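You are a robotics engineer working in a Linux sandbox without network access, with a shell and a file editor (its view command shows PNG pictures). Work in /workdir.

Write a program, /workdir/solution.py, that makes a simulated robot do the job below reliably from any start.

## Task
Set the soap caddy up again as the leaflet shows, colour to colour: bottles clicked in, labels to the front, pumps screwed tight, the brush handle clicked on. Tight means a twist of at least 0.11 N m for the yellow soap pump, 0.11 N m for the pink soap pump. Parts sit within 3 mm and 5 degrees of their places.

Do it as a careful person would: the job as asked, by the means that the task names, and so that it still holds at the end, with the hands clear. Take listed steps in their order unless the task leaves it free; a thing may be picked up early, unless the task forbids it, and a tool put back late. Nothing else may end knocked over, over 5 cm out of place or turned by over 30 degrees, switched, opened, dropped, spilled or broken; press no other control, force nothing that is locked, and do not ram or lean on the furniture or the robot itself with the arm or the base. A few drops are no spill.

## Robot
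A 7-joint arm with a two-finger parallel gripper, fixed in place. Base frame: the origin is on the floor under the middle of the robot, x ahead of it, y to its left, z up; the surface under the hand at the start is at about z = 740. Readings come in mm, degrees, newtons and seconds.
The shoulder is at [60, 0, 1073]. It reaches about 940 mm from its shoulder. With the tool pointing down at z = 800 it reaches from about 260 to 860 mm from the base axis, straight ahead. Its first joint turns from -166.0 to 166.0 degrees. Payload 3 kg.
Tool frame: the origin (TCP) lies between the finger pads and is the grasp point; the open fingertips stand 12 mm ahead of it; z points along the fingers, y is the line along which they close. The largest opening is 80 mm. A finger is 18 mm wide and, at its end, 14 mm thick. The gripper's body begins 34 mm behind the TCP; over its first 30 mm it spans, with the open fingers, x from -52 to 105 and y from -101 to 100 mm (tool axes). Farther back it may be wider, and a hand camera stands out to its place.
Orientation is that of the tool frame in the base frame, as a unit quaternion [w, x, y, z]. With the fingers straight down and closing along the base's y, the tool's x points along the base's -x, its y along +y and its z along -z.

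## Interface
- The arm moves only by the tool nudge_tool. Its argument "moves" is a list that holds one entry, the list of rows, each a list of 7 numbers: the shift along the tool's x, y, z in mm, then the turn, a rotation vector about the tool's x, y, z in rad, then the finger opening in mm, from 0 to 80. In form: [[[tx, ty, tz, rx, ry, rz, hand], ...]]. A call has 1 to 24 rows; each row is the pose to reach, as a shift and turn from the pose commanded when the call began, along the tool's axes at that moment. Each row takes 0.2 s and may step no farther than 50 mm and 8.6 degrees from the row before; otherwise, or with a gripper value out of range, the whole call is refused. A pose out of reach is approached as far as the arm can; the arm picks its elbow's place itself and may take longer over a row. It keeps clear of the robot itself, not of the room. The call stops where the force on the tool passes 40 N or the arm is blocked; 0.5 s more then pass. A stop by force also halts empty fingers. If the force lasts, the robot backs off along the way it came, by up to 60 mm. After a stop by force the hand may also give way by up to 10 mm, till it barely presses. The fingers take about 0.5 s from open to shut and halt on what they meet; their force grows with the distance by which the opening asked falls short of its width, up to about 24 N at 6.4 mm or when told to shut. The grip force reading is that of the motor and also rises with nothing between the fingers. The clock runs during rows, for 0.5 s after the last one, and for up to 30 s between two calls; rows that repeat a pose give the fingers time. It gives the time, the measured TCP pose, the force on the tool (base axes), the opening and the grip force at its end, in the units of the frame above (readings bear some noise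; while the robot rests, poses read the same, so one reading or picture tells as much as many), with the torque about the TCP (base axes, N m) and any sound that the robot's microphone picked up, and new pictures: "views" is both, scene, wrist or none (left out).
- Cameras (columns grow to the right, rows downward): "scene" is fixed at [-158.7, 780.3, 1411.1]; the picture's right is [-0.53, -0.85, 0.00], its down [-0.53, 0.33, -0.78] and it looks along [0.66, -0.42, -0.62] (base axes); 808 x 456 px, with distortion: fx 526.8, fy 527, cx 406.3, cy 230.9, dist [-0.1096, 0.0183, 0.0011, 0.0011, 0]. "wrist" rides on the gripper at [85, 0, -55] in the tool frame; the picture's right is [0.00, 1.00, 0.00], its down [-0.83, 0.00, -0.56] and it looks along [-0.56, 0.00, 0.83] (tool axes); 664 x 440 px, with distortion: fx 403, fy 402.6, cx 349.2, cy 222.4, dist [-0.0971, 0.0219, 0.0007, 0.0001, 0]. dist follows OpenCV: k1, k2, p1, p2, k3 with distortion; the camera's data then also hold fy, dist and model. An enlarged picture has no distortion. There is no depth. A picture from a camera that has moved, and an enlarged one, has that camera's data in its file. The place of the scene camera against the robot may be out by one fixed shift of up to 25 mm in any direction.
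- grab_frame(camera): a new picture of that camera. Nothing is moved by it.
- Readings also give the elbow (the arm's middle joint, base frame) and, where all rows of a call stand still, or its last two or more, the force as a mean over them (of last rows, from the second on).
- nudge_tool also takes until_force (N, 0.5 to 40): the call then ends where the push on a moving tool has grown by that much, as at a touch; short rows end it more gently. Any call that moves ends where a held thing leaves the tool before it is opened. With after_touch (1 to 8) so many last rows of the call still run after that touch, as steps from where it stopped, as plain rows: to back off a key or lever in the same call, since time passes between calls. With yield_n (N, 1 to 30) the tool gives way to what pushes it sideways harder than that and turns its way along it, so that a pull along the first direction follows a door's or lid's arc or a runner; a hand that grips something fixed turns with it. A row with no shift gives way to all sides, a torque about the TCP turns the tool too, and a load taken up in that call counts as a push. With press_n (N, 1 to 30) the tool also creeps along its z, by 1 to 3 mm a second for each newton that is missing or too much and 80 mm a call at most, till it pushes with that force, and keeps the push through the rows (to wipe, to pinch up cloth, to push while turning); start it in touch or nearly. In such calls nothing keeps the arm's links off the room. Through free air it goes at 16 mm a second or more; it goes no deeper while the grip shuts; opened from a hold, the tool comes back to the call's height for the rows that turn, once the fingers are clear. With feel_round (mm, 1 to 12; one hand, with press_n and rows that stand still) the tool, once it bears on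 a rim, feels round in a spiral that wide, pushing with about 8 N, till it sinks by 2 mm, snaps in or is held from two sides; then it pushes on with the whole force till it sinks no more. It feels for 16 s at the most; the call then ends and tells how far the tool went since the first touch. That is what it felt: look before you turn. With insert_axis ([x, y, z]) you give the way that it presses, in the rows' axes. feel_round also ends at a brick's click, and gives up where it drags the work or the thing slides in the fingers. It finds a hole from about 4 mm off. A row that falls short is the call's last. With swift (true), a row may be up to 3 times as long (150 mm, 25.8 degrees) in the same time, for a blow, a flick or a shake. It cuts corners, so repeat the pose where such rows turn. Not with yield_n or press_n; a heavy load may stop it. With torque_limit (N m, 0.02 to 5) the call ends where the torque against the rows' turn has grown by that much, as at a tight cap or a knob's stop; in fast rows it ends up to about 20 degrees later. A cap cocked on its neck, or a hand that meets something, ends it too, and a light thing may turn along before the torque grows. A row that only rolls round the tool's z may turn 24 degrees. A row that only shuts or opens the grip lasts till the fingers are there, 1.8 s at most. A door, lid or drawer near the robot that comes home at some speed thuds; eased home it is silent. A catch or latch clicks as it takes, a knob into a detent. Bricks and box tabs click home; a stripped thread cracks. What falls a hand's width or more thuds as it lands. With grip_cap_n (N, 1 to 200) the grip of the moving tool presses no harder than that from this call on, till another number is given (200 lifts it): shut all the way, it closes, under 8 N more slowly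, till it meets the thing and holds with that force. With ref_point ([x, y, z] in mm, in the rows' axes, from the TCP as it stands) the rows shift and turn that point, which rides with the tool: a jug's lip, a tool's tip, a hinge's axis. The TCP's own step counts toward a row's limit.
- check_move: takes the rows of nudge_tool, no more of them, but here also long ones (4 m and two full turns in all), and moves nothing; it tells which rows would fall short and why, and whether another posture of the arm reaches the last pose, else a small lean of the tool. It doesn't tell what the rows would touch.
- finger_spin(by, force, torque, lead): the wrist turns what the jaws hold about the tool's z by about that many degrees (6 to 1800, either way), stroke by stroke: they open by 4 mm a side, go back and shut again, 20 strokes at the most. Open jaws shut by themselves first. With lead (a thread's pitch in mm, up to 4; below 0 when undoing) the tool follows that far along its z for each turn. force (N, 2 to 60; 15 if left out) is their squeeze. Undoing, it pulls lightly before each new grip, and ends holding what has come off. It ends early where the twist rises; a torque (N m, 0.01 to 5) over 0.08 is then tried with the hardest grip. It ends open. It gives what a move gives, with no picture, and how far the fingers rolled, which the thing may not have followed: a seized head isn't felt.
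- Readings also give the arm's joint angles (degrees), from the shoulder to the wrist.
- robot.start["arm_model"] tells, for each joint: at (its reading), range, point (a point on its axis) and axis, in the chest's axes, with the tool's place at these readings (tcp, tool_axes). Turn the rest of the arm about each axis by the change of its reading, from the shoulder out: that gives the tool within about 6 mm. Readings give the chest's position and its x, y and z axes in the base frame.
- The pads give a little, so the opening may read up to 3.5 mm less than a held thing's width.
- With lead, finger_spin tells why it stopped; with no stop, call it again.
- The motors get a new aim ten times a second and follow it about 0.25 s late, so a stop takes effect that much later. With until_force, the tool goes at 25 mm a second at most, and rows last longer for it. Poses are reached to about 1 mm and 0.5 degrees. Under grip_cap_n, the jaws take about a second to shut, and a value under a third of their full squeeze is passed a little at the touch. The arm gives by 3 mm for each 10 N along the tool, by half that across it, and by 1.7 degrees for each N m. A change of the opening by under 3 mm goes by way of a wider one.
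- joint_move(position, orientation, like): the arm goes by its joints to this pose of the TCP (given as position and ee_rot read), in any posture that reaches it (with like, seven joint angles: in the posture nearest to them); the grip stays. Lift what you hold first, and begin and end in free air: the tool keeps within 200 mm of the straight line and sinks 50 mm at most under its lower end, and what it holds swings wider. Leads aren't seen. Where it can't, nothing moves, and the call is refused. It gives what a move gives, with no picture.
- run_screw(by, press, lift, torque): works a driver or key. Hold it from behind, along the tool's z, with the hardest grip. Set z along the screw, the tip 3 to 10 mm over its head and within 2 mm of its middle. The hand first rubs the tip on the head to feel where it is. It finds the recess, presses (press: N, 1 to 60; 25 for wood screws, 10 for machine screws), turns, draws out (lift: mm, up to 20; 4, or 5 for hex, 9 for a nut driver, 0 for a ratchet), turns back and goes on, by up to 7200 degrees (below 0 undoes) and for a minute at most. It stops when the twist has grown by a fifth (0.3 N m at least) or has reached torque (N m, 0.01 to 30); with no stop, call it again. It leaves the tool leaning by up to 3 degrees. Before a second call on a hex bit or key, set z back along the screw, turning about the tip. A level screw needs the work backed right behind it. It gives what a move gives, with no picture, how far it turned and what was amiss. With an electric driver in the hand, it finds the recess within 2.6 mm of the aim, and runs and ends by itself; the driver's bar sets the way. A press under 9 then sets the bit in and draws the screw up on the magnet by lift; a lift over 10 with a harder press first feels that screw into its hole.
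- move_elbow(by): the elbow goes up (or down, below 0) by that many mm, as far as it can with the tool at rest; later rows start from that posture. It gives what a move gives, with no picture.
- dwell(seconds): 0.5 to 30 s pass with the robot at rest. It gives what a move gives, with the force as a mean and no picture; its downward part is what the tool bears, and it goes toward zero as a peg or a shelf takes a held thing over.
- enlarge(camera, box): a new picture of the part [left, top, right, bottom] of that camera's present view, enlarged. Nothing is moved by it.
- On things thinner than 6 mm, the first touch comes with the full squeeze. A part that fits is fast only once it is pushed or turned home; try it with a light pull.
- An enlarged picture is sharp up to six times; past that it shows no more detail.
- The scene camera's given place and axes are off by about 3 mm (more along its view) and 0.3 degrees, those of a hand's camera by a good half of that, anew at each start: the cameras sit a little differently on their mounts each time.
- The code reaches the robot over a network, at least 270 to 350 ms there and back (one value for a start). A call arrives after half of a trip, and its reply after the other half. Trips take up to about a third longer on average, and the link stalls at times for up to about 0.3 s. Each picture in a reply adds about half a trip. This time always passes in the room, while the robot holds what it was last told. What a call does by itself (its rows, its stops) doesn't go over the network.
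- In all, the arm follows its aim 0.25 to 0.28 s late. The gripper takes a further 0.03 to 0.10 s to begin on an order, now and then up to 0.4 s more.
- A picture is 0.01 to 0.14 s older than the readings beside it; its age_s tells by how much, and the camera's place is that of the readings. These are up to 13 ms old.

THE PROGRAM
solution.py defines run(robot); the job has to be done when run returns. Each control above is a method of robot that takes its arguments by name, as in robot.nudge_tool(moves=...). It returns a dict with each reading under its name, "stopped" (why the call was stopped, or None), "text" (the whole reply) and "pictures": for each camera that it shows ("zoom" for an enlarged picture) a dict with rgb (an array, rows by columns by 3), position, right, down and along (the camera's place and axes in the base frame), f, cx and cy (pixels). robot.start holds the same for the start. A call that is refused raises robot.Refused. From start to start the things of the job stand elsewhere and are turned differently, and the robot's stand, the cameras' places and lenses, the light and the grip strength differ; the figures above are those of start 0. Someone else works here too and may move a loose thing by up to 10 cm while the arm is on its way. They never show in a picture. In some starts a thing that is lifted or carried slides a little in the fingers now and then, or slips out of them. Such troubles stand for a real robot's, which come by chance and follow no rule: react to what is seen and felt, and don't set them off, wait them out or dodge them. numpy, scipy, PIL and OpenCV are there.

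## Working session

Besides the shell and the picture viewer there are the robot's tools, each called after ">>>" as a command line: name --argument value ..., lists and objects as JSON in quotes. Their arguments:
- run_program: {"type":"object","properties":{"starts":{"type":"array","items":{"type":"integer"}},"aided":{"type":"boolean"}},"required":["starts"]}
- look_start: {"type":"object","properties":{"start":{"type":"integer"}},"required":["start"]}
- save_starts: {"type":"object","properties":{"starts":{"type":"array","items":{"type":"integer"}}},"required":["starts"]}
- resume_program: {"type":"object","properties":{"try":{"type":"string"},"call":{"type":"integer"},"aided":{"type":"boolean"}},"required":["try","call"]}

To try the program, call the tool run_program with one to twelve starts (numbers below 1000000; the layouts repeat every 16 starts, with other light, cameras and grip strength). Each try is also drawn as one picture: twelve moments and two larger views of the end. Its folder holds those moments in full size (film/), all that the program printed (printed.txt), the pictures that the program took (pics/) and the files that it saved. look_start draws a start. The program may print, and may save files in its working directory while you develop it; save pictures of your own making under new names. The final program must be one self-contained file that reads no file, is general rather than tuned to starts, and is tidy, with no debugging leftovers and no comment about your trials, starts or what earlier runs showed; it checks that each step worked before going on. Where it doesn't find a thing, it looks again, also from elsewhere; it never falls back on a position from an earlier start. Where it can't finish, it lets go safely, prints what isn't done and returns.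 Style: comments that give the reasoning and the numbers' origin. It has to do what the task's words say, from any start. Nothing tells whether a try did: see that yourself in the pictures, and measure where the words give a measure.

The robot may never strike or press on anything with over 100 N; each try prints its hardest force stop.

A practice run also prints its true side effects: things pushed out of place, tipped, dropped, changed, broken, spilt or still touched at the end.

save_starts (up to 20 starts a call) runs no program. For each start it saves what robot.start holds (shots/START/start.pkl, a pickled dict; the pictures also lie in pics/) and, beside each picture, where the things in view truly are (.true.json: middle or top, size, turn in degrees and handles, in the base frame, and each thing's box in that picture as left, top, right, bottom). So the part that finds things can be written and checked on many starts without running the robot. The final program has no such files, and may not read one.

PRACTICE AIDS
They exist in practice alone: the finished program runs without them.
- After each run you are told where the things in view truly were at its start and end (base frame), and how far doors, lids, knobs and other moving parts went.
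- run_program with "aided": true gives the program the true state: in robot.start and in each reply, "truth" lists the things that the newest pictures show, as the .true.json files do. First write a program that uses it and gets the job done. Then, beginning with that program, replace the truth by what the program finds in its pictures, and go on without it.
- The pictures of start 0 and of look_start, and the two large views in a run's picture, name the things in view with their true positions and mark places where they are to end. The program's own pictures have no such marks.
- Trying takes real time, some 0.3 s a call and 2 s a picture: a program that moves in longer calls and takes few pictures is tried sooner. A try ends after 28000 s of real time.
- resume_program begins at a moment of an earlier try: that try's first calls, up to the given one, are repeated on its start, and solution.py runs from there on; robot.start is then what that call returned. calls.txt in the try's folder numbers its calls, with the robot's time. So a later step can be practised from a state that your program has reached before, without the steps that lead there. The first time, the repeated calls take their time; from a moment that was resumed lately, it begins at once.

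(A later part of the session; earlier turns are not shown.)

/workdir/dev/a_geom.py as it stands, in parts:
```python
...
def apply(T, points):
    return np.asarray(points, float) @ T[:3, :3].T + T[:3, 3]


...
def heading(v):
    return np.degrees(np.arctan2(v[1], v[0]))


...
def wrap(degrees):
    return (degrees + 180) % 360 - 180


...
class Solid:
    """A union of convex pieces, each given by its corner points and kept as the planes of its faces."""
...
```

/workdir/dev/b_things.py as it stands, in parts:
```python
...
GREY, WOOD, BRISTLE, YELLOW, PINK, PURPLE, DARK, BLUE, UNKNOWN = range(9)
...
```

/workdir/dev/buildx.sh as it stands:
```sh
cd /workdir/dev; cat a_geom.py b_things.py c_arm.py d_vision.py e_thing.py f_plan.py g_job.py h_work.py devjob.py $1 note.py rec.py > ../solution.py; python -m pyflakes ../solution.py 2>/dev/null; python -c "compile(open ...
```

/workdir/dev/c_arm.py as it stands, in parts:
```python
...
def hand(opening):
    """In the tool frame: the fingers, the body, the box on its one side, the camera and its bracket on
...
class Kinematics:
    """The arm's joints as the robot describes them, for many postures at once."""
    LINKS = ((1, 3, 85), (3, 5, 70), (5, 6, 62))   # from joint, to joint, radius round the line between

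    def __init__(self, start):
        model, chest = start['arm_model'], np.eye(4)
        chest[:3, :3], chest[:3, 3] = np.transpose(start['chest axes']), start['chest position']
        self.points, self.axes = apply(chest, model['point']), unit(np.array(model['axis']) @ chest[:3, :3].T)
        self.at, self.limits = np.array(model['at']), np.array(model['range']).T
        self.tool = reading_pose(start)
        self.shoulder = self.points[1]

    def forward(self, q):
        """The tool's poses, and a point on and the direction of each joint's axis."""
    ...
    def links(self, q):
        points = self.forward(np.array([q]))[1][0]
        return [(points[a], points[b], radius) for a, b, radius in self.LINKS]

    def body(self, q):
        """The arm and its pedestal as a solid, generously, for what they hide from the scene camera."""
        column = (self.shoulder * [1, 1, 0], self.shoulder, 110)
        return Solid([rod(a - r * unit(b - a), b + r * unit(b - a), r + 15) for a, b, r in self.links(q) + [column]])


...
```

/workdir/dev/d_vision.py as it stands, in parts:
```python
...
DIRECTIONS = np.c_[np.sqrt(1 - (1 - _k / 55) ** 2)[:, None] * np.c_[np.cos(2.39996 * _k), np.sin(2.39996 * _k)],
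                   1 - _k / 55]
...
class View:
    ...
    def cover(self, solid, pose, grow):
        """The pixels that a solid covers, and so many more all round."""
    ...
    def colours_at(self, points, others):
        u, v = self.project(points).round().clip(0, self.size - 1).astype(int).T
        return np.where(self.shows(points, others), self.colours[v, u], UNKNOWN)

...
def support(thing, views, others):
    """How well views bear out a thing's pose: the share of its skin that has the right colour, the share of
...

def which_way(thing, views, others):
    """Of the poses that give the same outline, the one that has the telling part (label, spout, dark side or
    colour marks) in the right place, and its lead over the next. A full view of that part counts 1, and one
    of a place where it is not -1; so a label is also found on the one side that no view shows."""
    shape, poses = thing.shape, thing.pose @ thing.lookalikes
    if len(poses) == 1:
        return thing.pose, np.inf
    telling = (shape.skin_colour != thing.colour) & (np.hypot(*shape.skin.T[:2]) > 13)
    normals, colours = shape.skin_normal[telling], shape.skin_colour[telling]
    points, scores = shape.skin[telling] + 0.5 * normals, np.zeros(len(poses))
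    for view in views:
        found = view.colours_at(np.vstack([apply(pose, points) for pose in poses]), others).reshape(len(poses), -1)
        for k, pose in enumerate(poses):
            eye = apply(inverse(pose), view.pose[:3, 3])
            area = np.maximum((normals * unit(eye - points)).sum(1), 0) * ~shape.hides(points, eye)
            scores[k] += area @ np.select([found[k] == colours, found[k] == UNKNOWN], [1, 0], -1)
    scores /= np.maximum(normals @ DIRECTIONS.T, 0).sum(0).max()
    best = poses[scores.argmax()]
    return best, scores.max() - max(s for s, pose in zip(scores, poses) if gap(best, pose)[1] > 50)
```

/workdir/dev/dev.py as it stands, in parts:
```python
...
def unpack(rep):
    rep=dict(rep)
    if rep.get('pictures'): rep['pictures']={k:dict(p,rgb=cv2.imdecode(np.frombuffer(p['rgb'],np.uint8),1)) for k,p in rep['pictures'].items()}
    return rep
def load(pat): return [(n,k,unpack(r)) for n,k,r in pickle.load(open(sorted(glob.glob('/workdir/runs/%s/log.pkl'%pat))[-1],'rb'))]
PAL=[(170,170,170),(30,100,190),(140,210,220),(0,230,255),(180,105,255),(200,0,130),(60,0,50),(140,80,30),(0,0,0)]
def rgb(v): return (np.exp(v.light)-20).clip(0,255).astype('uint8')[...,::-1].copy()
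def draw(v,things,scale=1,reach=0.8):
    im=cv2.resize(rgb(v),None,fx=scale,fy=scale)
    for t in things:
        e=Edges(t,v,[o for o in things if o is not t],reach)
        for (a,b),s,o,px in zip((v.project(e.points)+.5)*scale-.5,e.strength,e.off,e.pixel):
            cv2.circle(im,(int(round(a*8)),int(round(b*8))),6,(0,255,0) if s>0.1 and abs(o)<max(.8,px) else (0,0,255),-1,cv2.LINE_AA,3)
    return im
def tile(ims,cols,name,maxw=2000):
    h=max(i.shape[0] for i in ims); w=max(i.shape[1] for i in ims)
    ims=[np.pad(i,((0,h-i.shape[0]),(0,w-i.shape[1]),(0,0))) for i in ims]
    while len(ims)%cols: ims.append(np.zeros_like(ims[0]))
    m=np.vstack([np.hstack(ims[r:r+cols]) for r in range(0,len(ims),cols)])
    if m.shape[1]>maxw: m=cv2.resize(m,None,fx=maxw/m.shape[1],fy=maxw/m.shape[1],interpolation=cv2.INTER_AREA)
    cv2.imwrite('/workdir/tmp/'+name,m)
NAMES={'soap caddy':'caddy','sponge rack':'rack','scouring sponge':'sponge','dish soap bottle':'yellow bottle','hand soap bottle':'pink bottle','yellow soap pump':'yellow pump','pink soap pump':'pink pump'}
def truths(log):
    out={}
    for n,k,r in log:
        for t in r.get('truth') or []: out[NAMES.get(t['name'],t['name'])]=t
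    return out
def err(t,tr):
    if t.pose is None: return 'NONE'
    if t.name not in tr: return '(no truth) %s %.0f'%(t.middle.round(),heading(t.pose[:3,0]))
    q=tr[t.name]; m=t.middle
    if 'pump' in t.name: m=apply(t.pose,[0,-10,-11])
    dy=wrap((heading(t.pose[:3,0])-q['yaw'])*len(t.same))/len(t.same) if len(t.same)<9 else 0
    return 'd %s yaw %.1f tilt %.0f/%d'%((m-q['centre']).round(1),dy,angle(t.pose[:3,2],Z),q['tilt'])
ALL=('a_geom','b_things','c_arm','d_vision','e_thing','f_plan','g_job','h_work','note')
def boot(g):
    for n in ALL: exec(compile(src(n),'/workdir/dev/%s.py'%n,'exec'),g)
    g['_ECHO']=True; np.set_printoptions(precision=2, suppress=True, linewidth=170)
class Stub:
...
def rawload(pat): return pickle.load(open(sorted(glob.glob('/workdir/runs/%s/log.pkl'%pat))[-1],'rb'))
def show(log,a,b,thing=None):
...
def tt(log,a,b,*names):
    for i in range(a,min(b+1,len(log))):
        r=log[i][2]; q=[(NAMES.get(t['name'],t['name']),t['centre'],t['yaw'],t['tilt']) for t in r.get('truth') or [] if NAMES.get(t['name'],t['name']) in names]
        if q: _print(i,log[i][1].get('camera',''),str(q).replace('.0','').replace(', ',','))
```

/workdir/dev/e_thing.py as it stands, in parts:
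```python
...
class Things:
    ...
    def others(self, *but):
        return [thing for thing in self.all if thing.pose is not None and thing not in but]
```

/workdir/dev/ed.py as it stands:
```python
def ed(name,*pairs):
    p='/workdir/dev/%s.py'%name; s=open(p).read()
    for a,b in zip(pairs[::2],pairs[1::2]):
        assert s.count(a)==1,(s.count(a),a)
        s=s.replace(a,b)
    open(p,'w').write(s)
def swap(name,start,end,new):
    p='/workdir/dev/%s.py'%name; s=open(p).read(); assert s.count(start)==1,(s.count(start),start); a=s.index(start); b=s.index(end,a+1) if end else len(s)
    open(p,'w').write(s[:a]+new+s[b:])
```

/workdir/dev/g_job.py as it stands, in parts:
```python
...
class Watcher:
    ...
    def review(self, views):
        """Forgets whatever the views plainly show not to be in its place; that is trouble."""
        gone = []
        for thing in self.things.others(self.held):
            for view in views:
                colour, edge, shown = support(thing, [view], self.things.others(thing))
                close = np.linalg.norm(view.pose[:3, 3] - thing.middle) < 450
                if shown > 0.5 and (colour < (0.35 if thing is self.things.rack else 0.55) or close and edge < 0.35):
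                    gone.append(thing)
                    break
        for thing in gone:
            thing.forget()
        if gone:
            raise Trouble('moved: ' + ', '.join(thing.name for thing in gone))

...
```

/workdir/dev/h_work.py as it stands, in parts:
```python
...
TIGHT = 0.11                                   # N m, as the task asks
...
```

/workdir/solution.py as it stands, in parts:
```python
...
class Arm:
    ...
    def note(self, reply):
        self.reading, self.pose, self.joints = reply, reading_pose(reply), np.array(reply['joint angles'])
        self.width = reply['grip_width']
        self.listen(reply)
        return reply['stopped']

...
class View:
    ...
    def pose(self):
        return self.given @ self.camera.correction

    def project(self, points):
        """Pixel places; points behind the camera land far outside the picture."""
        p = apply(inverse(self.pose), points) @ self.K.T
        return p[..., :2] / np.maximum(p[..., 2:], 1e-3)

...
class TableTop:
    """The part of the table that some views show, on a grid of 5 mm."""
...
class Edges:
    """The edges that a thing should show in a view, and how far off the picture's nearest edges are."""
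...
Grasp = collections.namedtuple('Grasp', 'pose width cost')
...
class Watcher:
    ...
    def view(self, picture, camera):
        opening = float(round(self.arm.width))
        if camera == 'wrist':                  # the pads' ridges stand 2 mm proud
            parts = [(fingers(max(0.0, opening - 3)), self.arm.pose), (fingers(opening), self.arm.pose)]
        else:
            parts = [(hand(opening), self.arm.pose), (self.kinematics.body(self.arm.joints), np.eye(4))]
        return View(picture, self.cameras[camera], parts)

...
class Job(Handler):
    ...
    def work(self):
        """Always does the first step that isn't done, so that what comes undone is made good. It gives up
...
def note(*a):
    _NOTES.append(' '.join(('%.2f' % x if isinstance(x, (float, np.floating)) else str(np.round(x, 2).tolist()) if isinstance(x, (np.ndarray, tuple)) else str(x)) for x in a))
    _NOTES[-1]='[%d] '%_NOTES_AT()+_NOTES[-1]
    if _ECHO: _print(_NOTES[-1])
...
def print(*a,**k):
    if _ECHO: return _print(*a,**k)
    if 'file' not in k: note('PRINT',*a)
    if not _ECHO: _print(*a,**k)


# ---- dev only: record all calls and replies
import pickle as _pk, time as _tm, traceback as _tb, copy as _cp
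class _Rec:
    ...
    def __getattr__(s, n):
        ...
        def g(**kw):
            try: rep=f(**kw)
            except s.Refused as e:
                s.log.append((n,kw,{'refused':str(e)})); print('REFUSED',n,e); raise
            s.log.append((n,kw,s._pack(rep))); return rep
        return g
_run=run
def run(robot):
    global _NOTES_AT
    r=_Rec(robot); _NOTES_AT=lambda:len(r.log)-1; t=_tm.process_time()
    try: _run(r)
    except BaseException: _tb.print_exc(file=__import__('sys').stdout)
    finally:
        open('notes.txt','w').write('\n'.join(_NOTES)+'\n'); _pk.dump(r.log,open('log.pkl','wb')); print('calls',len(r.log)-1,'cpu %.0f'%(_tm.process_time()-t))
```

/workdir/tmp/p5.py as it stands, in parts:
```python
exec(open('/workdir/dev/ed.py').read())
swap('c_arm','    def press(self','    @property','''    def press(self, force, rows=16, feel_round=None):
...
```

```bash
cd /workdir; export OMP_NUM_THREADS=1 OPENBLAS_NUM_THREADS=1; cat > tmp/thr.py <<'E'
exec(open('/workdir/dev/dev.py').read()); boot(globals())
for run in sys.argv[1:]:
    log=rawload(run); notes=open(sorted(glob.glob('/workdir/runs/%s/notes.txt'%run))[-1]).read().split('\n')
    _print('==',run); line=''; cur=None
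    def tr(i,name):
        for j in range(i,0,-1):
            for t in log[j][2].get('truth') or []:
                if NAMES.get(t['name'],t['name'])==name: return t
    for n in notes:
        m=re.match(r'\[(\d+)\] (\w+) (.*)',n)
        if not m: continue
        i=int(m[1])
        if m[2]=='seat' and 'pump' in n: 
            c=m[3].split()[0]
            if cur==i: continue
            cur=i; _print(line); p,b=tr(i+3,c+' pump'),tr(i+3,c+' bottle'); last=p['yaw']-b['yaw']; tot=0
            line='%d %s start %d z%d:'%(i,c[0],last%360,p['centre'][2])
        if m[2]=='stroke':
            by=float(m[3].split()[0]); turned=float(m[3].split()[1])
        if m[2]=='thread':
            p,b=tr(i,c+' pump'),tr(i,c+' bottle'); now=p['yaw']-b['yaw']; d=(last-now)%360
            if by<0: d=-((-d)%360)
            tot+=d; last=now
            line+=' [%.0f/%d z%d]'%(turned,tot,p['centre'][2]-800)
        if m[2]=='tight': line+=' TIGHT true %d seen %s;'%(wrap(last),m[3].split()[0])
    _print(line)
E
python tmp/thr.py 031_start4 031_start12 031_start1 031_start11
```

```text
== 031_start4

213 y start 180 z849: [240/239 z47] [421/418 z45] [601/600 z44] [781/779 z43] [896/894 z42] TIGHT true 6 seen 6.81; [626/627 z45] [446/448 z46] [265/267 z48] [85/88 z49] [-20/-22 z49]
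333 y start 178 z849: [240/237 z47] [420/418 z45] [600/597 z44] [780/777 z42] [896/893 z41] TIGHT true 5 seen 5.26; [626/627 z43] [446/448 z45] [266/267 z46] [86/86 z48] [-20/-18 z49]
456 y start 170 z849: [225/223 z47] [420/418 z45] [585/583 z44] [781/778 z42] [889/891 z41] TIGHT true -1 seen -1.57;
541 p start 168 z849: [240/239 z47] [420/419 z46] [601/599 z45] [781/779 z43] [889/893 z42] TIGHT true -5 seen -3.87; [620/627 z45] [440/446 z45] [259/266 z46] [-11/-3 z49]
683 p start 113 z849: [180/179 z47] [360/359 z46] [540/539 z44] [721/720 z43] [890/892 z41] TIGHT true -59 seen -58.65; [620/624 z44] [350/355 z46] [65/71 z49] [-20/-13 z50]
827 p start 233 z849: [285/283 z46] [495/493 z45] [660/658 z43] [856/854 z42] [891/894 z41] TIGHT true 59 seen 59.88;
== 031_start12

235 y start 181 z849: [255/255 z48] [451/450 z46] [736/734 z44] [901/894 z42] TIGHT true 7 seen -133.10; [691/688 z44] [512/508 z46] [331/328 z47] [151/146 z49] [-20/-23 z49]
351 y start 313 z849: [225/222 z47] [390/387 z45] [585/583 z44] [870/867 z41] [893/893 z41] TIGHT true 140 seen 136.89; [623/626 z43] [413/415 z45] [232/235 z48] [53/56 z49] [-20/-17 z50]
483 y start 174 z849: [255/254 z48] [435/434 z46] [615/613 z45] [795/791 z43] [895/893 z42] TIGHT true 1 seen -111.86;
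560 p start 287 z849: [210/209 z47] [390/390 z45] [570/569 z45] [750/749 z44] [898/896 z42] TIGHT true 111 seen 107.40; [613/613 z45] [373/374 z47] [208/210 z48] [43/44 z49] [-20/-18 z50]
684 p start 181 z849: [285/284 z46] [465/464 z45] [645/643 z44] [825/822 z43] [901/897 z42] TIGHT true 4 seen 5.04; [661/660 z44] [481/479 z46] [301/301 z47] [136/134 z48] [-20/-24 z49]
825 p start 179 z849: [270/269 z46] [465/464 z45] [645/645 z43] [825/825 z42] [895/894 z41] TIGHT true 5 seen 2.54;
== 031_start1

217 y start 181 z849: [270/268 z46] [480/477 z45] [660/658 z44] [840/838 z43] [893/892 z42] TIGHT true 9 seen 9.66; [683/685 z44] [503/505 z46] [323/326 z47] [143/145 z49] [-20/-16 z50]
350 y start 171 z849: [285/282 z46] [465/462 z45] [660/657 z43] [840/837 z42] [890/889 z41] TIGHT true 2 seen 2.19;
443 p start 168 z849: [285/283 z46] [495/493 z45] [675/674 z43] [855/854 z42] [889/892 z41] TIGHT true -4 seen -3.86; [694/700 z44] [498/505 z46] [333/342 z47] [138/146 z49] [-20/-12 z50]
588 p start 173 z849: [285/282 z46] [495/493 z45] [675/674 z43] [855/853 z43] [892/891 z42] TIGHT true 2 seen -3.90; [696/698 z44] [517/520 z46] [336/340 z47] [156/160 z49] [-20/-16 z50]
723 p start 175 z849: [285/283 z47] [496/493 z46] [676/673 z44] [856/852 z43] [892/892 z42] TIGHT true 3 seen 5.23;
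== 031_start11

179 y start 179 z850: [285/284 z47] [495/493 z46] [675/672 z44] [855/851 z43] [905/900 z42] TIGHT true -1 seen -0.88;
282 p start 180 z850: [285/284 z47] [510/509 z46] [690/688 z44] [870/867 z43] [895/892 z42] TIGHT true 8 seen 7.03; [715/716 z44] [535/536 z45] [355/358 z47] [174/176 z47] [-6/-2 z50]
417 p start 174 z849: [270/271 z46] [495/495 z46] [691/691 z44] [856/854 z43] [890/893 z42] TIGHT true 1 seen 1.16;
```

```bash
cd /workdir; export OMP_NUM_THREADS=1 OPENBLAS_NUM_THREADS=1; sed -n '/done brush head in place True/,$p' runs/031_start9/notes.txt | cut -c1-130 | head -32; cat > tmp/t11.py <<'E'
exec(open('/workdir/dev/dev.py').read()); boot(globals())
log=rawload('031_start9')
for i,(n,k,r) in enumerate(log):
    if n=='grab_frame' and i>100 and i<175: _print(i,k['camera'],end='; ')
E
python tmp/t11.py
```

```text
[124] done brush head in place True
[124] way yellow bottle 0.51
[124] plan yellow bottle 0.20 tilt [0.0, 0.0] [0.0, 0.0, 83.0]
[131] PRINT yellow bottle clicked in place: moved: pink bottle
[132] done yellow bottle clicked in place False
[142] done pink bottle found True
[142] plan yellow bottle 0.20 tilt [0.0, 0.0] [0.0, 0.0, 83.0]
[148] PRINT yellow bottle clicked in place: moved: pink bottle
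[149] done yellow bottle clicked in place False
[159] done pink bottle found True
[159] plan yellow bottle 0.20 tilt [0.0, 0.0] [0.0, 0.0, 83.0]
[164] PRINT yellow bottle clicked in place: moved: yellow bottle
[165] done yellow bottle clicked in place False
[175] done yellow bottle found True
[175] way yellow bottle 0.00
[178] way yellow bottle 0.60
[178] plan yellow bottle 0.22 tilt [0.0, 0.0] [0.0, 0.0, 83.0]
[183] PRINT yellow bottle clicked in place: moved: yellow bottle, pink bottle
[184] done yellow bottle clicked in place False
[194] done yellow bottle found True
[203] done pink bottle found True
[203] way yellow bottle 0.37
[203] plan yellow bottle 0.73 tilt [0.0, 0.0] [0.0, 0.0, 83.0]
[210] PRINT yellow bottle clicked in place: moved: yellow bottle
[211] done yellow bottle clicked in place False
[221] done yellow bottle found True
[221] way yellow bottle 0.40
[221] plan yellow bottle 1.70 tilt [0.0, 0.0] [0.0, 0.0, 83.0]
[226] PRINT yellow bottle clicked in place: moved: yellow bottle, pink bottle
[227] done yellow bottle clicked in place False
[237] done yellow bottle found True
[247] done pink bottle found True
102 wrist; 105 wrist; 106 scene; 109 wrist; 113 wrist; 118 wrist; 124 wrist; 130 wrist; 131 scene; 133 scene; 134 wrist; 138 wrist; 142 wrist; 147 wrist; 148 scene; 150 scene; 151 wrist; 155 wrist; 159 wrist; 163 wrist; 164 scene; 166 scene; 167 wrist; 170 wrist; 
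```

```bash
cd /workdir; export OMP_NUM_THREADS=1 OPENBLAS_NUM_THREADS=1; python - <<'E'
exec(open('/workdir/dev/ed.py').read())
ed('rec','''            try: rep=f(**kw)
''','''            if _JOBS: s.states[len(s.log)]=_state(_JOBS[-1])
            try: rep=f(**kw)
''','''s._r=r; ''','''s._r=r; s.states={}; ''',
'''_pk.dump(r.log,open('log.pkl','wb'));''','''_pk.dump(r.log,open('log.pkl','wb')); _pk.dump(r.states,open('states.pkl','wb'));''',
'''_run=run
''','''_JOBS=[]; _init=Job.__init__
def _job_init(self,robot): _init(self,robot); _JOBS.append(self)
Job.__init__=_job_init
def _state(J): return dict(things={t.name:(t.pose,t.way_known,t.fast) for t in J.things.all},cams={k:c.correction for k,c in J.cameras.items()},held=J.held and J.held.name,in_hand=J.in_hand,grasp=J.grasp and tuple(J.grasp),sought=J.sought and J.sought.name)
_run=run
''')
E
cat >> dev/dev.py <<'E'
_CACHE={}
def at(run,i,after=0):
    """The job as it was just before call i+after, with the arm as at call i; and the view if call i is a picture."""
    if run not in _CACHE:
        _CACHE.clear(); log=rawload(run); J=Job(Stub(unpack(log[0][2]))); vs=[]
        for n,k,r in log[:26]:
            if 'position' in r: J.arm.note(r)
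            if n=='grab_frame' and len(vs)<5: vs.append(J.view(unpack(r)['pictures']['wrist'],'wrist'))
        J.table=TableTop(vs); _CACHE[run]=log,pickle.load(open('/workdir/runs/%s/states.pkl'%run,'rb')),J
    log,states,J=_CACHE[run]; s=states[i+after]; by={t.name:t for t in J.things.all}
    for n,(p,w,f) in s['things'].items(): by[n].pose,by[n].way_known,by[n].fast,by[n].views=p,w,f,[]
    for k,c in s['cams'].items(): J.cameras[k].correction=c
    J.held=by.get(s['held']); J.in_hand=s['in_hand']; J.grasp=s['grasp'] and Grasp(*s['grasp']); J.sought=by.get(s['sought']); J.by=by; J.log=log
    J.arm.note(next(r for n,k,r in log[i::-1] if 'position' in r)); J.arm.aim=J.arm.pose
    if J.held: J.held.pose=J.arm.pose@J.in_hand
    J.tr=truths(log[max(0,i-60):i+1])
    n,k,r=log[i]
    return J,(J.view(unpack(r)['pictures'][k['camera']],k['camera']) if n=='grab_frame' else None)
def zoom(v,point,things=(),mm=70,px=330):
    c=v.project(point); h=mm*v.f/np.linalg.norm(v.pose[:3,3]-point); s=px/2/h; M=np.array([[s,0,px/2-c[0]*s],[0,s,px/2-c[1]*s]])
    im=cv2.warpAffine(rgb(v),M,(px,px),flags=cv2.INTER_CUBIC)
    for t in things:
        e=Edges(t,v,[o for o in things if o is not t],0.8)
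        for p,st,o,pix in zip(v.project(e.points),e.strength,e.off,e.pixel): cv2.circle(im,tuple((M@np.r_[p,1]).round().astype(int).tolist()),1,(0,255,0) if st>0.1 and abs(o)<max(.8,pix) else (0,0,255),-1)
    return im
def classes(v): return np.array(PAL,np.uint8)[v.colours]
E
cat > dev/replay.py <<'E'
import sys,pickle,cv2,numpy as np
run=sys.argv[1]; d='/workdir/runs/%s/'%run
log=pickle.load(open(d+'log.pkl','rb')); g={}
exec(open(d+'solution.py').read().split('# ---- dev only')[0],g)
def unpack(rep):
    rep=dict(rep)
    if rep.get('pictures'): rep['pictures']={k:dict(p,rgb=cv2.imdecode(np.frombuffer(p['rgb'],np.uint8),1)) for k,p in rep['pictures'].items()}
    return rep
states={}
def _state(J): return dict(things={t.name:(t.pose,t.way_known,t.fast) for t in J.things.all},cams={k:c.correction for k,c in J.cameras.items()},held=J.held and J.held.name,in_hand=J.in_hand,grasp=J.grasp and tuple(J.grasp),sought=J.sought and J.sought.name)
class R:
    class Refused(Exception): pass
    start=unpack(log[0][2]); i=0
    def __getattr__(s,n):
        def f(**kw):
            s.i+=1; states[s.i]=_state(J); assert log[s.i][0]==n,(s.i,n,log[s.i][0])
            if 'refused' in log[s.i][2]: raise s.Refused(log[s.i][2]['refused'])
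            return unpack(log[s.i][2])
        return f
r=R(); J=g['Job'](r); g['print']=lambda *a,**k:None
try: J.work()
except BaseException as e: print('ended',repr(e))
print(run,r.i,len(log)); pickle.dump(states,open(d+'states.pkl','wb'))
E
(for s in 9 7 12; do python dev/replay.py 031_start$s; done) > tmp/r1.txt 2>&1 &
(for s in 1 4; do python dev/replay.py 031_start$s; done) > tmp/r2.txt 2>&1; wait; cat tmp/r1.txt tmp/r2.txt
```

```text
031_start9 264 265
031_start7 191 192
031_start12 958 959
031_start1 950 951
031_start4 974 975
```

```bash
cd /workdir; export OMP_NUM_THREADS=1 OPENBLAS_NUM_THREADS=1; cat > tmp/t11.py <<'E'
exec(open('/workdir/dev/dev.py').read()); boot(globals())
ims=[]
for run,ii in (('031_start9',(130,131,163,164)),('031_start12',(69,70))):
  for i in ii:
    J,v=at(run,i)
    if v is None: print('no pic',i); continue
    for b in J.things.bottles.values():
        s=support(b,[v],J.things.others(b)); print(run,i,b.name,np.round(s,2),err(b,J.tr))
    ims+=[draw(v,list(J.things.bottles.values())),classes(v)]
tile(ims,4,'t.png',1900)
E
python tmp/t11.py
```

```text
031_start9 130 yellow bottle [0.95 0.92 1.  ] d [0.  1.1 0. ] yaw -0.3 tilt 0/0
031_start9 130 pink bottle [0.7  0.84 1.  ] d [0.1 1.1 0. ] yaw -89.9 tilt 0/0
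031_start9 131 yellow bottle [0.58 0.56 0.94] d [0.  1.1 0. ] yaw -0.3 tilt 0/0
031_start9 131 pink bottle [0.19 0.76 0.65] d [0.1 1.1 0. ] yaw -89.9 tilt 0/0
031_start9 163 yellow bottle [0.92 1.   1.  ] d [0.  1.1 0. ] yaw -0.3 tilt 0/0
031_start9 163 pink bottle [0.95 0.99 0.56] d [0.5 0.2 0. ] yaw -0.0 tilt 0/0
031_start9 164 yellow bottle [0.28 0.62 0.96] d [0.  1.1 0. ] yaw -0.3 tilt 0/0
031_start9 164 pink bottle [0.15 0.64 0.38] d [0.5 0.2 0. ] yaw -0.0 tilt 0/0
031_start12 69 yellow bottle [0. 0. 0.] d [-1.1 -0.4 -0. ] yaw -92.5 tilt 0/0
031_start12 69 pink bottle [0.91 1.   0.33] d [-0.5 -0.   0. ] yaw -0.1 tilt 0/0
031_start12 70 yellow bottle [0.49 0.94 1.  ] d [-1.1 -0.4 -0. ] yaw -92.5 tilt 0/0
031_start12 70 pink bottle [0. 0. 0.] d [-0.5 -0.   0. ] yaw -0.1 tilt 0/0
```

View /workdir/tmp/t.png

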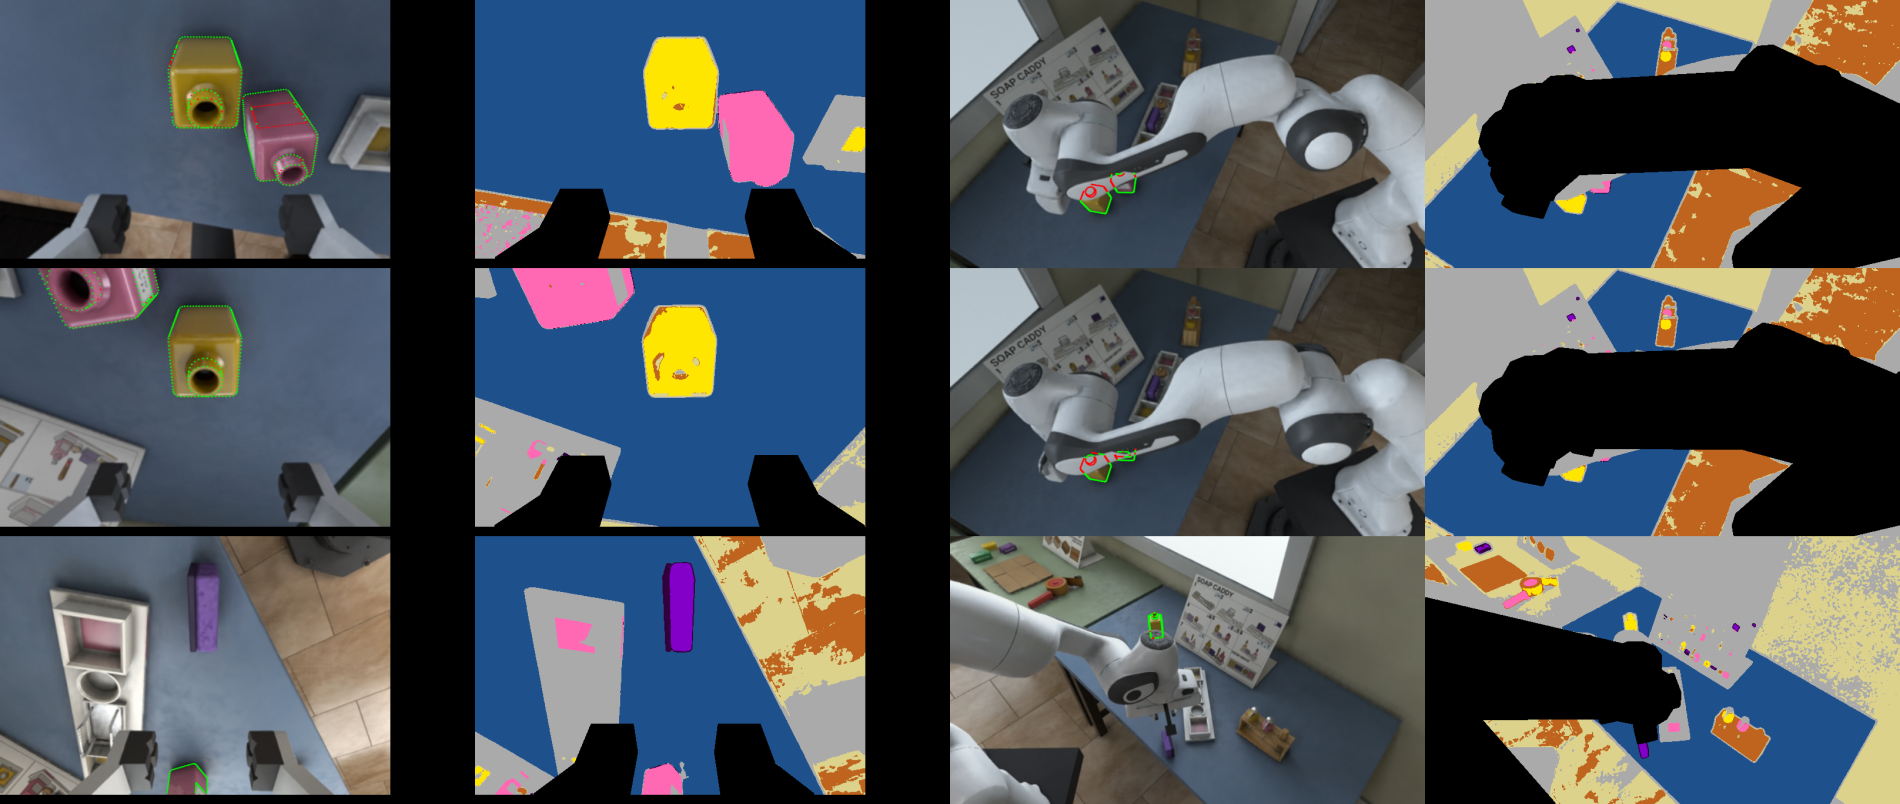

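```bash
cd /workdir; export OMP_NUM_THREADS=1 OPENBLAS_NUM_THREADS=1; python - <<'E'
exec(open('/workdir/dev/ed.py').read())
ed('c_arm','''    LINKS = ((1, 3, 85), (3, 5, 70), (5, 6, 62))   # from joint, to joint, radius round the line between
''','',
'''        points = self.forward(np.array([q]))[1][0]
        return [(points[a], points[b], radius) for a, b, radius in self.LINKS]
''','''        """Rods with round ends: upper arm, forearm, its bulge to one side, the wrist, and the last joint's motor."""
        _, (points,), (axes,) = self.forward(np.array([q]))
        shoulder, elbow, wrist, last = points[[1, 3, 5, 6]]
        last = last + axes[6] * (axes[6] @ (wrist - last))
        return [(shoulder, elbow, 95), (elbow, wrist, 70), ((elbow + wrist) / 2, wrist - 80 * axes[5], 55),
                (wrist, last, 62), (last - 45 * axes[6], last + 60 * axes[6], 55)]
''','''r + 15) for a, b, r''','''r + 25) for a, b, r''')
E
cat > tmp/t11.py <<'E'
exec(open('/workdir/dev/dev.py').read()); boot(globals())
ims=[]
for run,ii in (('031_start9',(131,164,106)),('031_start12',(70,))):
  for i in ii:
    J,v=at(run,i); im=rgb(v)
    for a,b,r in J.kinematics.links(J.arm.joints):
        S=Solid([np.vstack([a+r*DIRECTIONS,b+r*DIRECTIONS])]); m=v.cover(S,np.eye(4),0).astype('uint8')
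        cv2.drawContours(im,cv2.findContours(m,0,1)[0],-1,(0,255,0),1)
    m=v.cover(hand(float(round(J.arm.width))),J.arm.pose,0).astype('uint8'); cv2.drawContours(im,cv2.findContours(m,0,1)[0],-1,(0,0,255),1)
    ims+=[im]
_,(p,),(a,)=J.kinematics.forward(J.arm.joints[None]); print(p.round(),a.round(2))
tile(ims,2,'t.png',1900)
E
python tmp/t11.py
```

```text
[[  60.    0. 1073.]
 [  60.    0. 1073.]
 [  42.  -22. 1388.]
 [ 115.   17. 1395.]
 [ 382.  168. 1150.]
 [ 382.  168. 1150.]
 [ 458.  212. 1043.]] [[ 0.    0.    1.  ]
 [-0.77  0.64  0.  ]
 [-0.06 -0.07  1.  ]
 [-0.47  0.88  0.03]
 [ 0.55  0.32 -0.77]
 [-0.51  0.86 -0.01]
 [ 0.   -0.01 -1.  ]]
```

View /workdir/tmp/t.png

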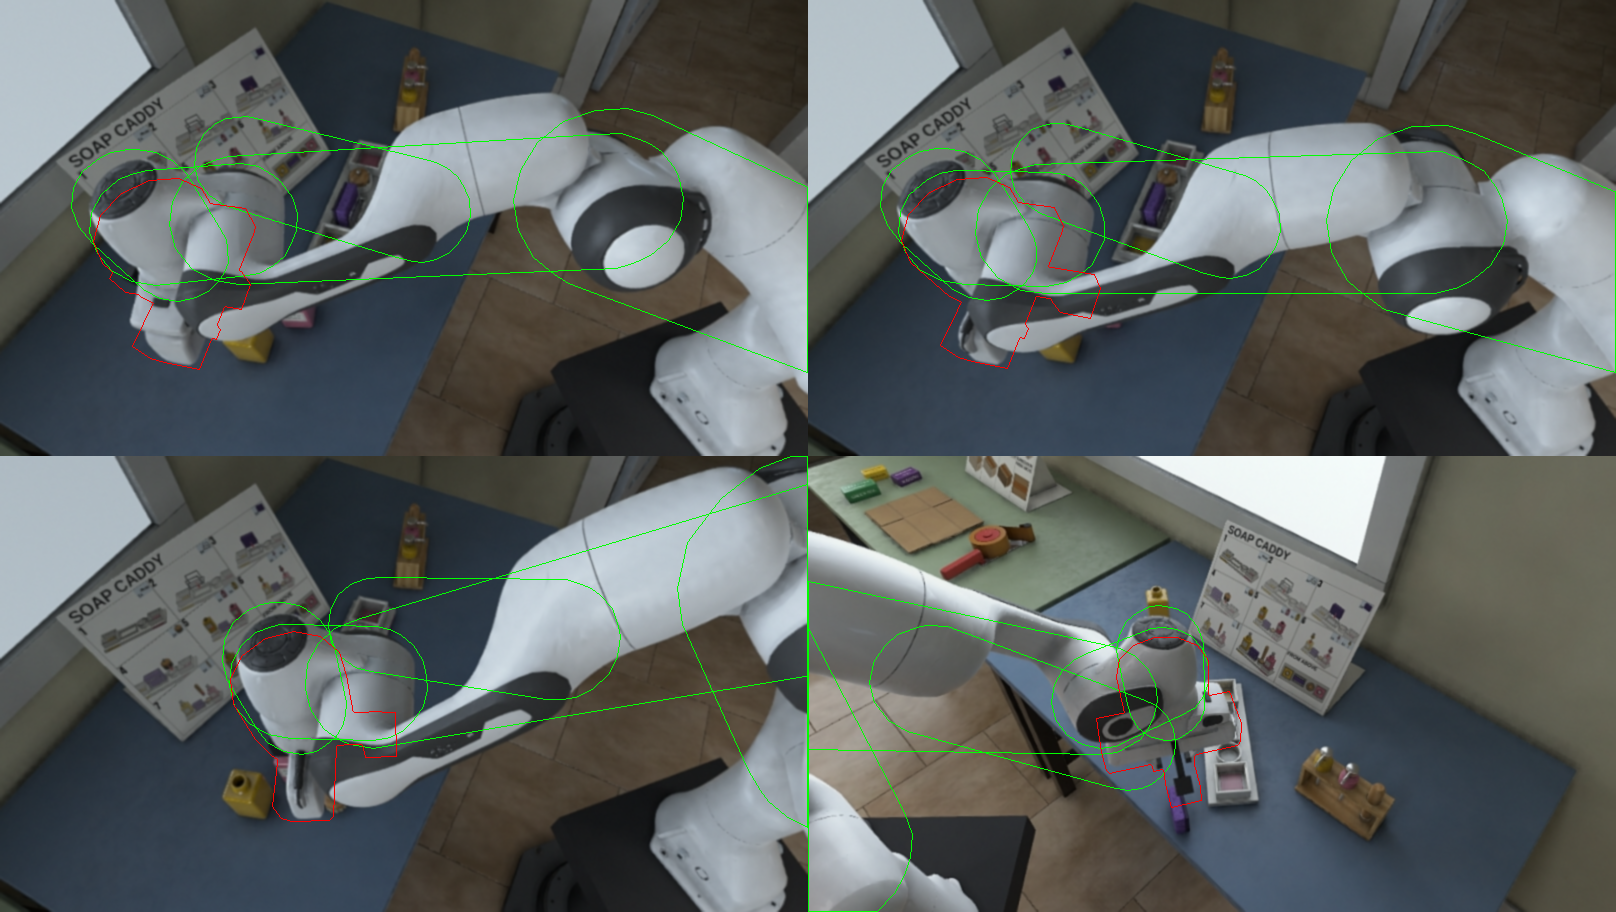

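```bash
cd /workdir; export OMP_NUM_THREADS=1 OPENBLAS_NUM_THREADS=1; python - <<'E'
exec(open('/workdir/dev/ed.py').read())
swap('c_arm','''        """Rods with round ends''','''    def body(self''','''        """Rods with round ends: upper arm, elbow, forearm, its bulge to one side, wrist, and last joint's motor."""
        _, (points,), (axes,) = self.forward(np.array([q]))
        shoulder, upper, elbow, wrist, last = points[[1, 2, 3, 5, 6]]
        last, fore = last + axes[6] * (axes[6] @ (wrist - last)), wrist - 350 * axes[4]
        return [(shoulder, upper, 75), (elbow - 50 * axes[3], elbow + 50 * axes[3], 70), (fore, wrist, 66),
                ((fore + wrist) / 2, wrist + 80 * axes[5], 55), (wrist, last, 62),
                (last - 45 * axes[6], last + 60 * axes[6], 55)]

''')
ed('d_vision','''def which_way(thing, views, others):''','''def vacated(thing, view, others):
    """Whether the bare table shows where a thing should be."""
    found = view.colours_at(apply(thing.pose, thing.shape.skin[::5]), others)
    return (found == BLUE).sum() > max(0.6 * (found != UNKNOWN).sum(), 0.3 * len(found))


def which_way(thing, views, others):''')
swap('g_job','''        gone = []
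        for thing in self.things.others(self.held):''','''        for thing in gone:''','''        def missing(thing, view):
            others = self.things.others(thing)
            if np.linalg.norm(view.pose[:3, 3] - thing.middle) > 450:
                return vacated(thing, view, others)
            colour, edge, shown = support(thing, [view], others)
            return shown > 0.5 and (colour < 0.45 or edge < 0.35)

        gone = [thing for thing in self.things.others(self.held) if any(missing(thing, view) for view in views)]
''')
E
python tmp/t11.py >/dev/null
```

```text
(no output)
```

View /workdir/tmp/t.png

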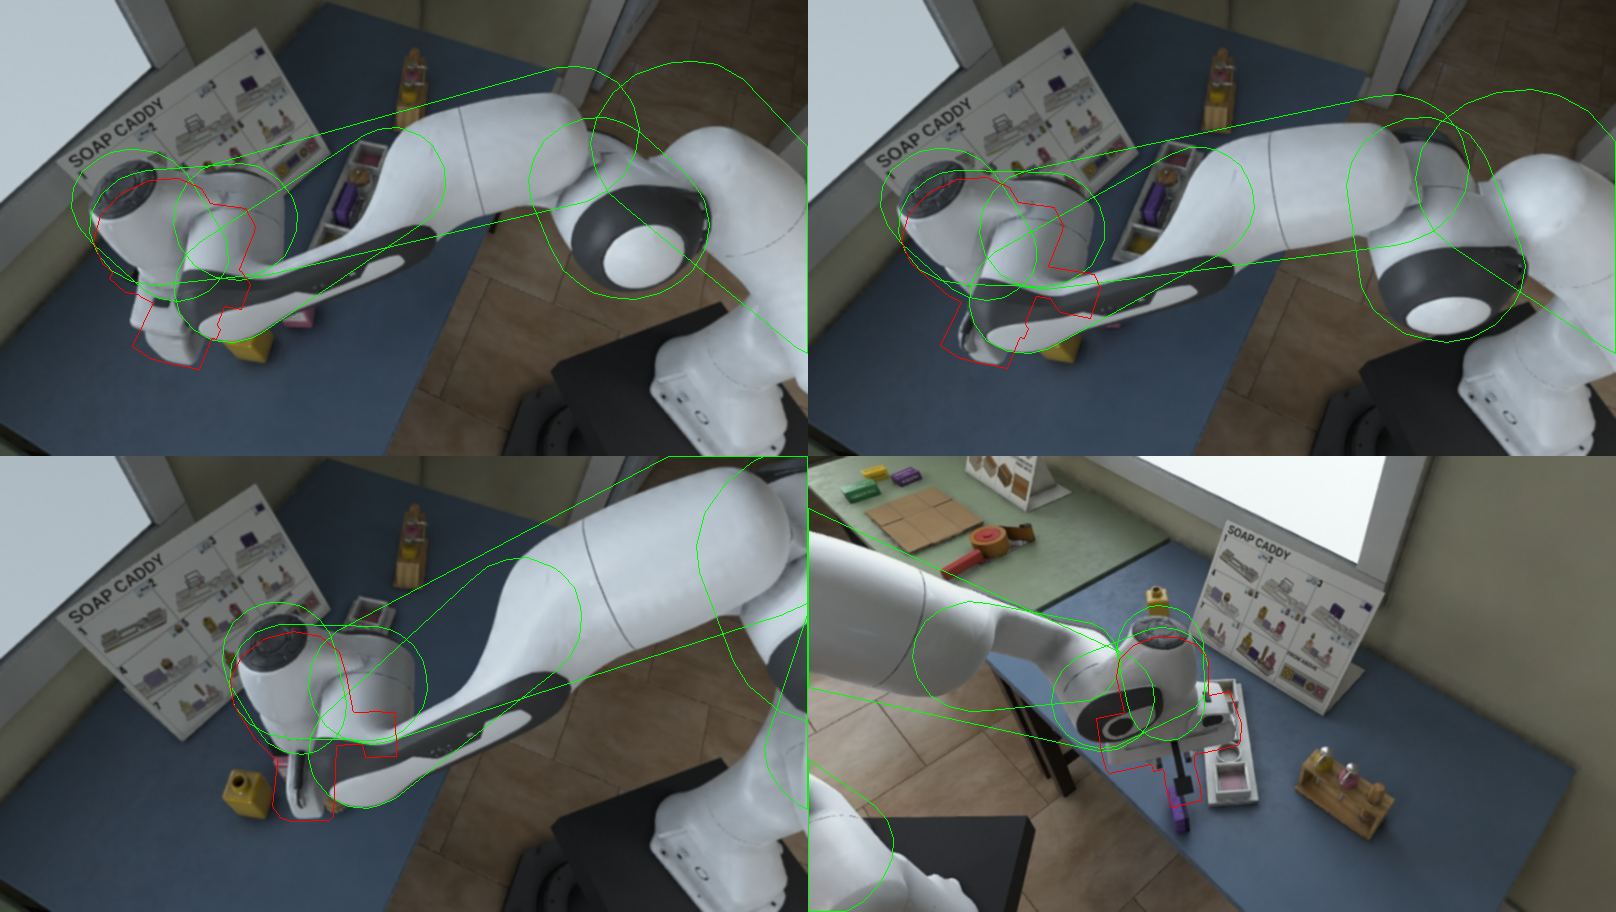

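```bash
cd /workdir; export OMP_NUM_THREADS=1 OPENBLAS_NUM_THREADS=1; cat > tmp/t11.py <<'E'
exec(open('/workdir/dev/dev.py').read()); boot(globals())
for run,i,nm in (('031_start4',620,'pink pump'),('031_start4',691,'pink pump'),('031_start12',784,'pink pump'),('031_start11',206,'yellow pump')):
    log=rawload(run); _print(run); show(log,i,i); tt(log,i-1,i,nm)
    J,_=at(run,i); p=J.by[nm]; _print('  believed',heading(p.pose[:3,0]).round(1),p.pose[:3,3].round(1), log[i][2]['stopped'])
_print(open('/workdir/runs/031_start7/notes.txt').read()[:900])
E
python tmp/t11.py | cut -c1-260
```

```text
031_start4
620 nudge 15x[0.0,0.1,70.3,-0.0,0.0,0.0] g46 {'until_': 3.5} t1452.0 p[439.4,361.3,910.8] y-32.4 f[0.4,0.0,0.5] tq0.02 w46.0 STOP stopped in row 9: the force on the tool changed by as much as was aske
619  [('pink pump',[441,372,845],166,0)]
620  [('pink pump',[441,372,843],166,0)]
  believed -97.5 [439.3 361.1 854.5] stopped in row 9: the force on the tool changed by as much as was asked; the commanded pose now lies on the row's line, as far along as the tool got
031_start4
691 nudge 13x[-0.1,-0.2,64.5,-0.0,-0.0,-0.1] g46 {'until_': 3.5} t1617.4 p[439.1,361.8,916.0] y-171.1 f[-0.2,0.0,2.2] tq-0.02 w46.3 STOP stopped in row 7: the force on the tool changed by as much as was aske
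690  [('pink pump',[441,352,849],16,0)]
691  [('pink pump',[442,352,849],16,0)]
  believed 73.8 [439.6 361.6 860. ] stopped in row 7: the force on the tool changed by as much as was asked; the commanded pose now lies on the row's line, as far along as the tool got
031_start12
784 nudge 14x[0.0,-0.1,65.8,0.1,-0.0,0.0] g46 {'until_': 3.5} t1749.8 p[561.3,272.8,914.5] y-15.7 f[-0.6,-0.8,1.5] tq-0.01 w46.6 STOP stopped in row 8: the force on the tool changed by as much as was aske
783  [('pink pump',[555,265,848],-40,0)]
784  [('pink pump',[555,265,848],-40,0)]
  believed -105.8 [561.3 272.4 858.8] stopped in row 8: the force on the tool changed by as much as was asked; the commanded pose now lies on the row's line, as far along as the tool got
031_start11
206 nudge 14x[0.3,-0.2,69.1,0.0,0.0,0.0] g46 {'until_': 3.5} t459.7 p[515.0,475.5,911.6] y168.7 f[0.1,-0.5,0.2] tq-0.01 w46.1 STOP stopped in row 8: the force on the tool changed by as much as was aske
205  [('yellow pump',[517,467,846],8,0)]
206  [('yellow pump',[517,467,845],9,0)]Traceback (most recent call last):
  File "/workdir/tmp/t11.py", line 4, in <module>
    J,_=at(run,i); p=J.by[nm]; _print('  believed',heading(p.pose[:3,0]).round(1),p.pose[:3,3].round(1), log[i][2]['stopped'])
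        ~~^^^^^^^
  File "<string>", line 71, in at
FileNotFoundError: [Errno 2] No such file or directory: '/workdir/runs/031_start11/states.pkl'
```

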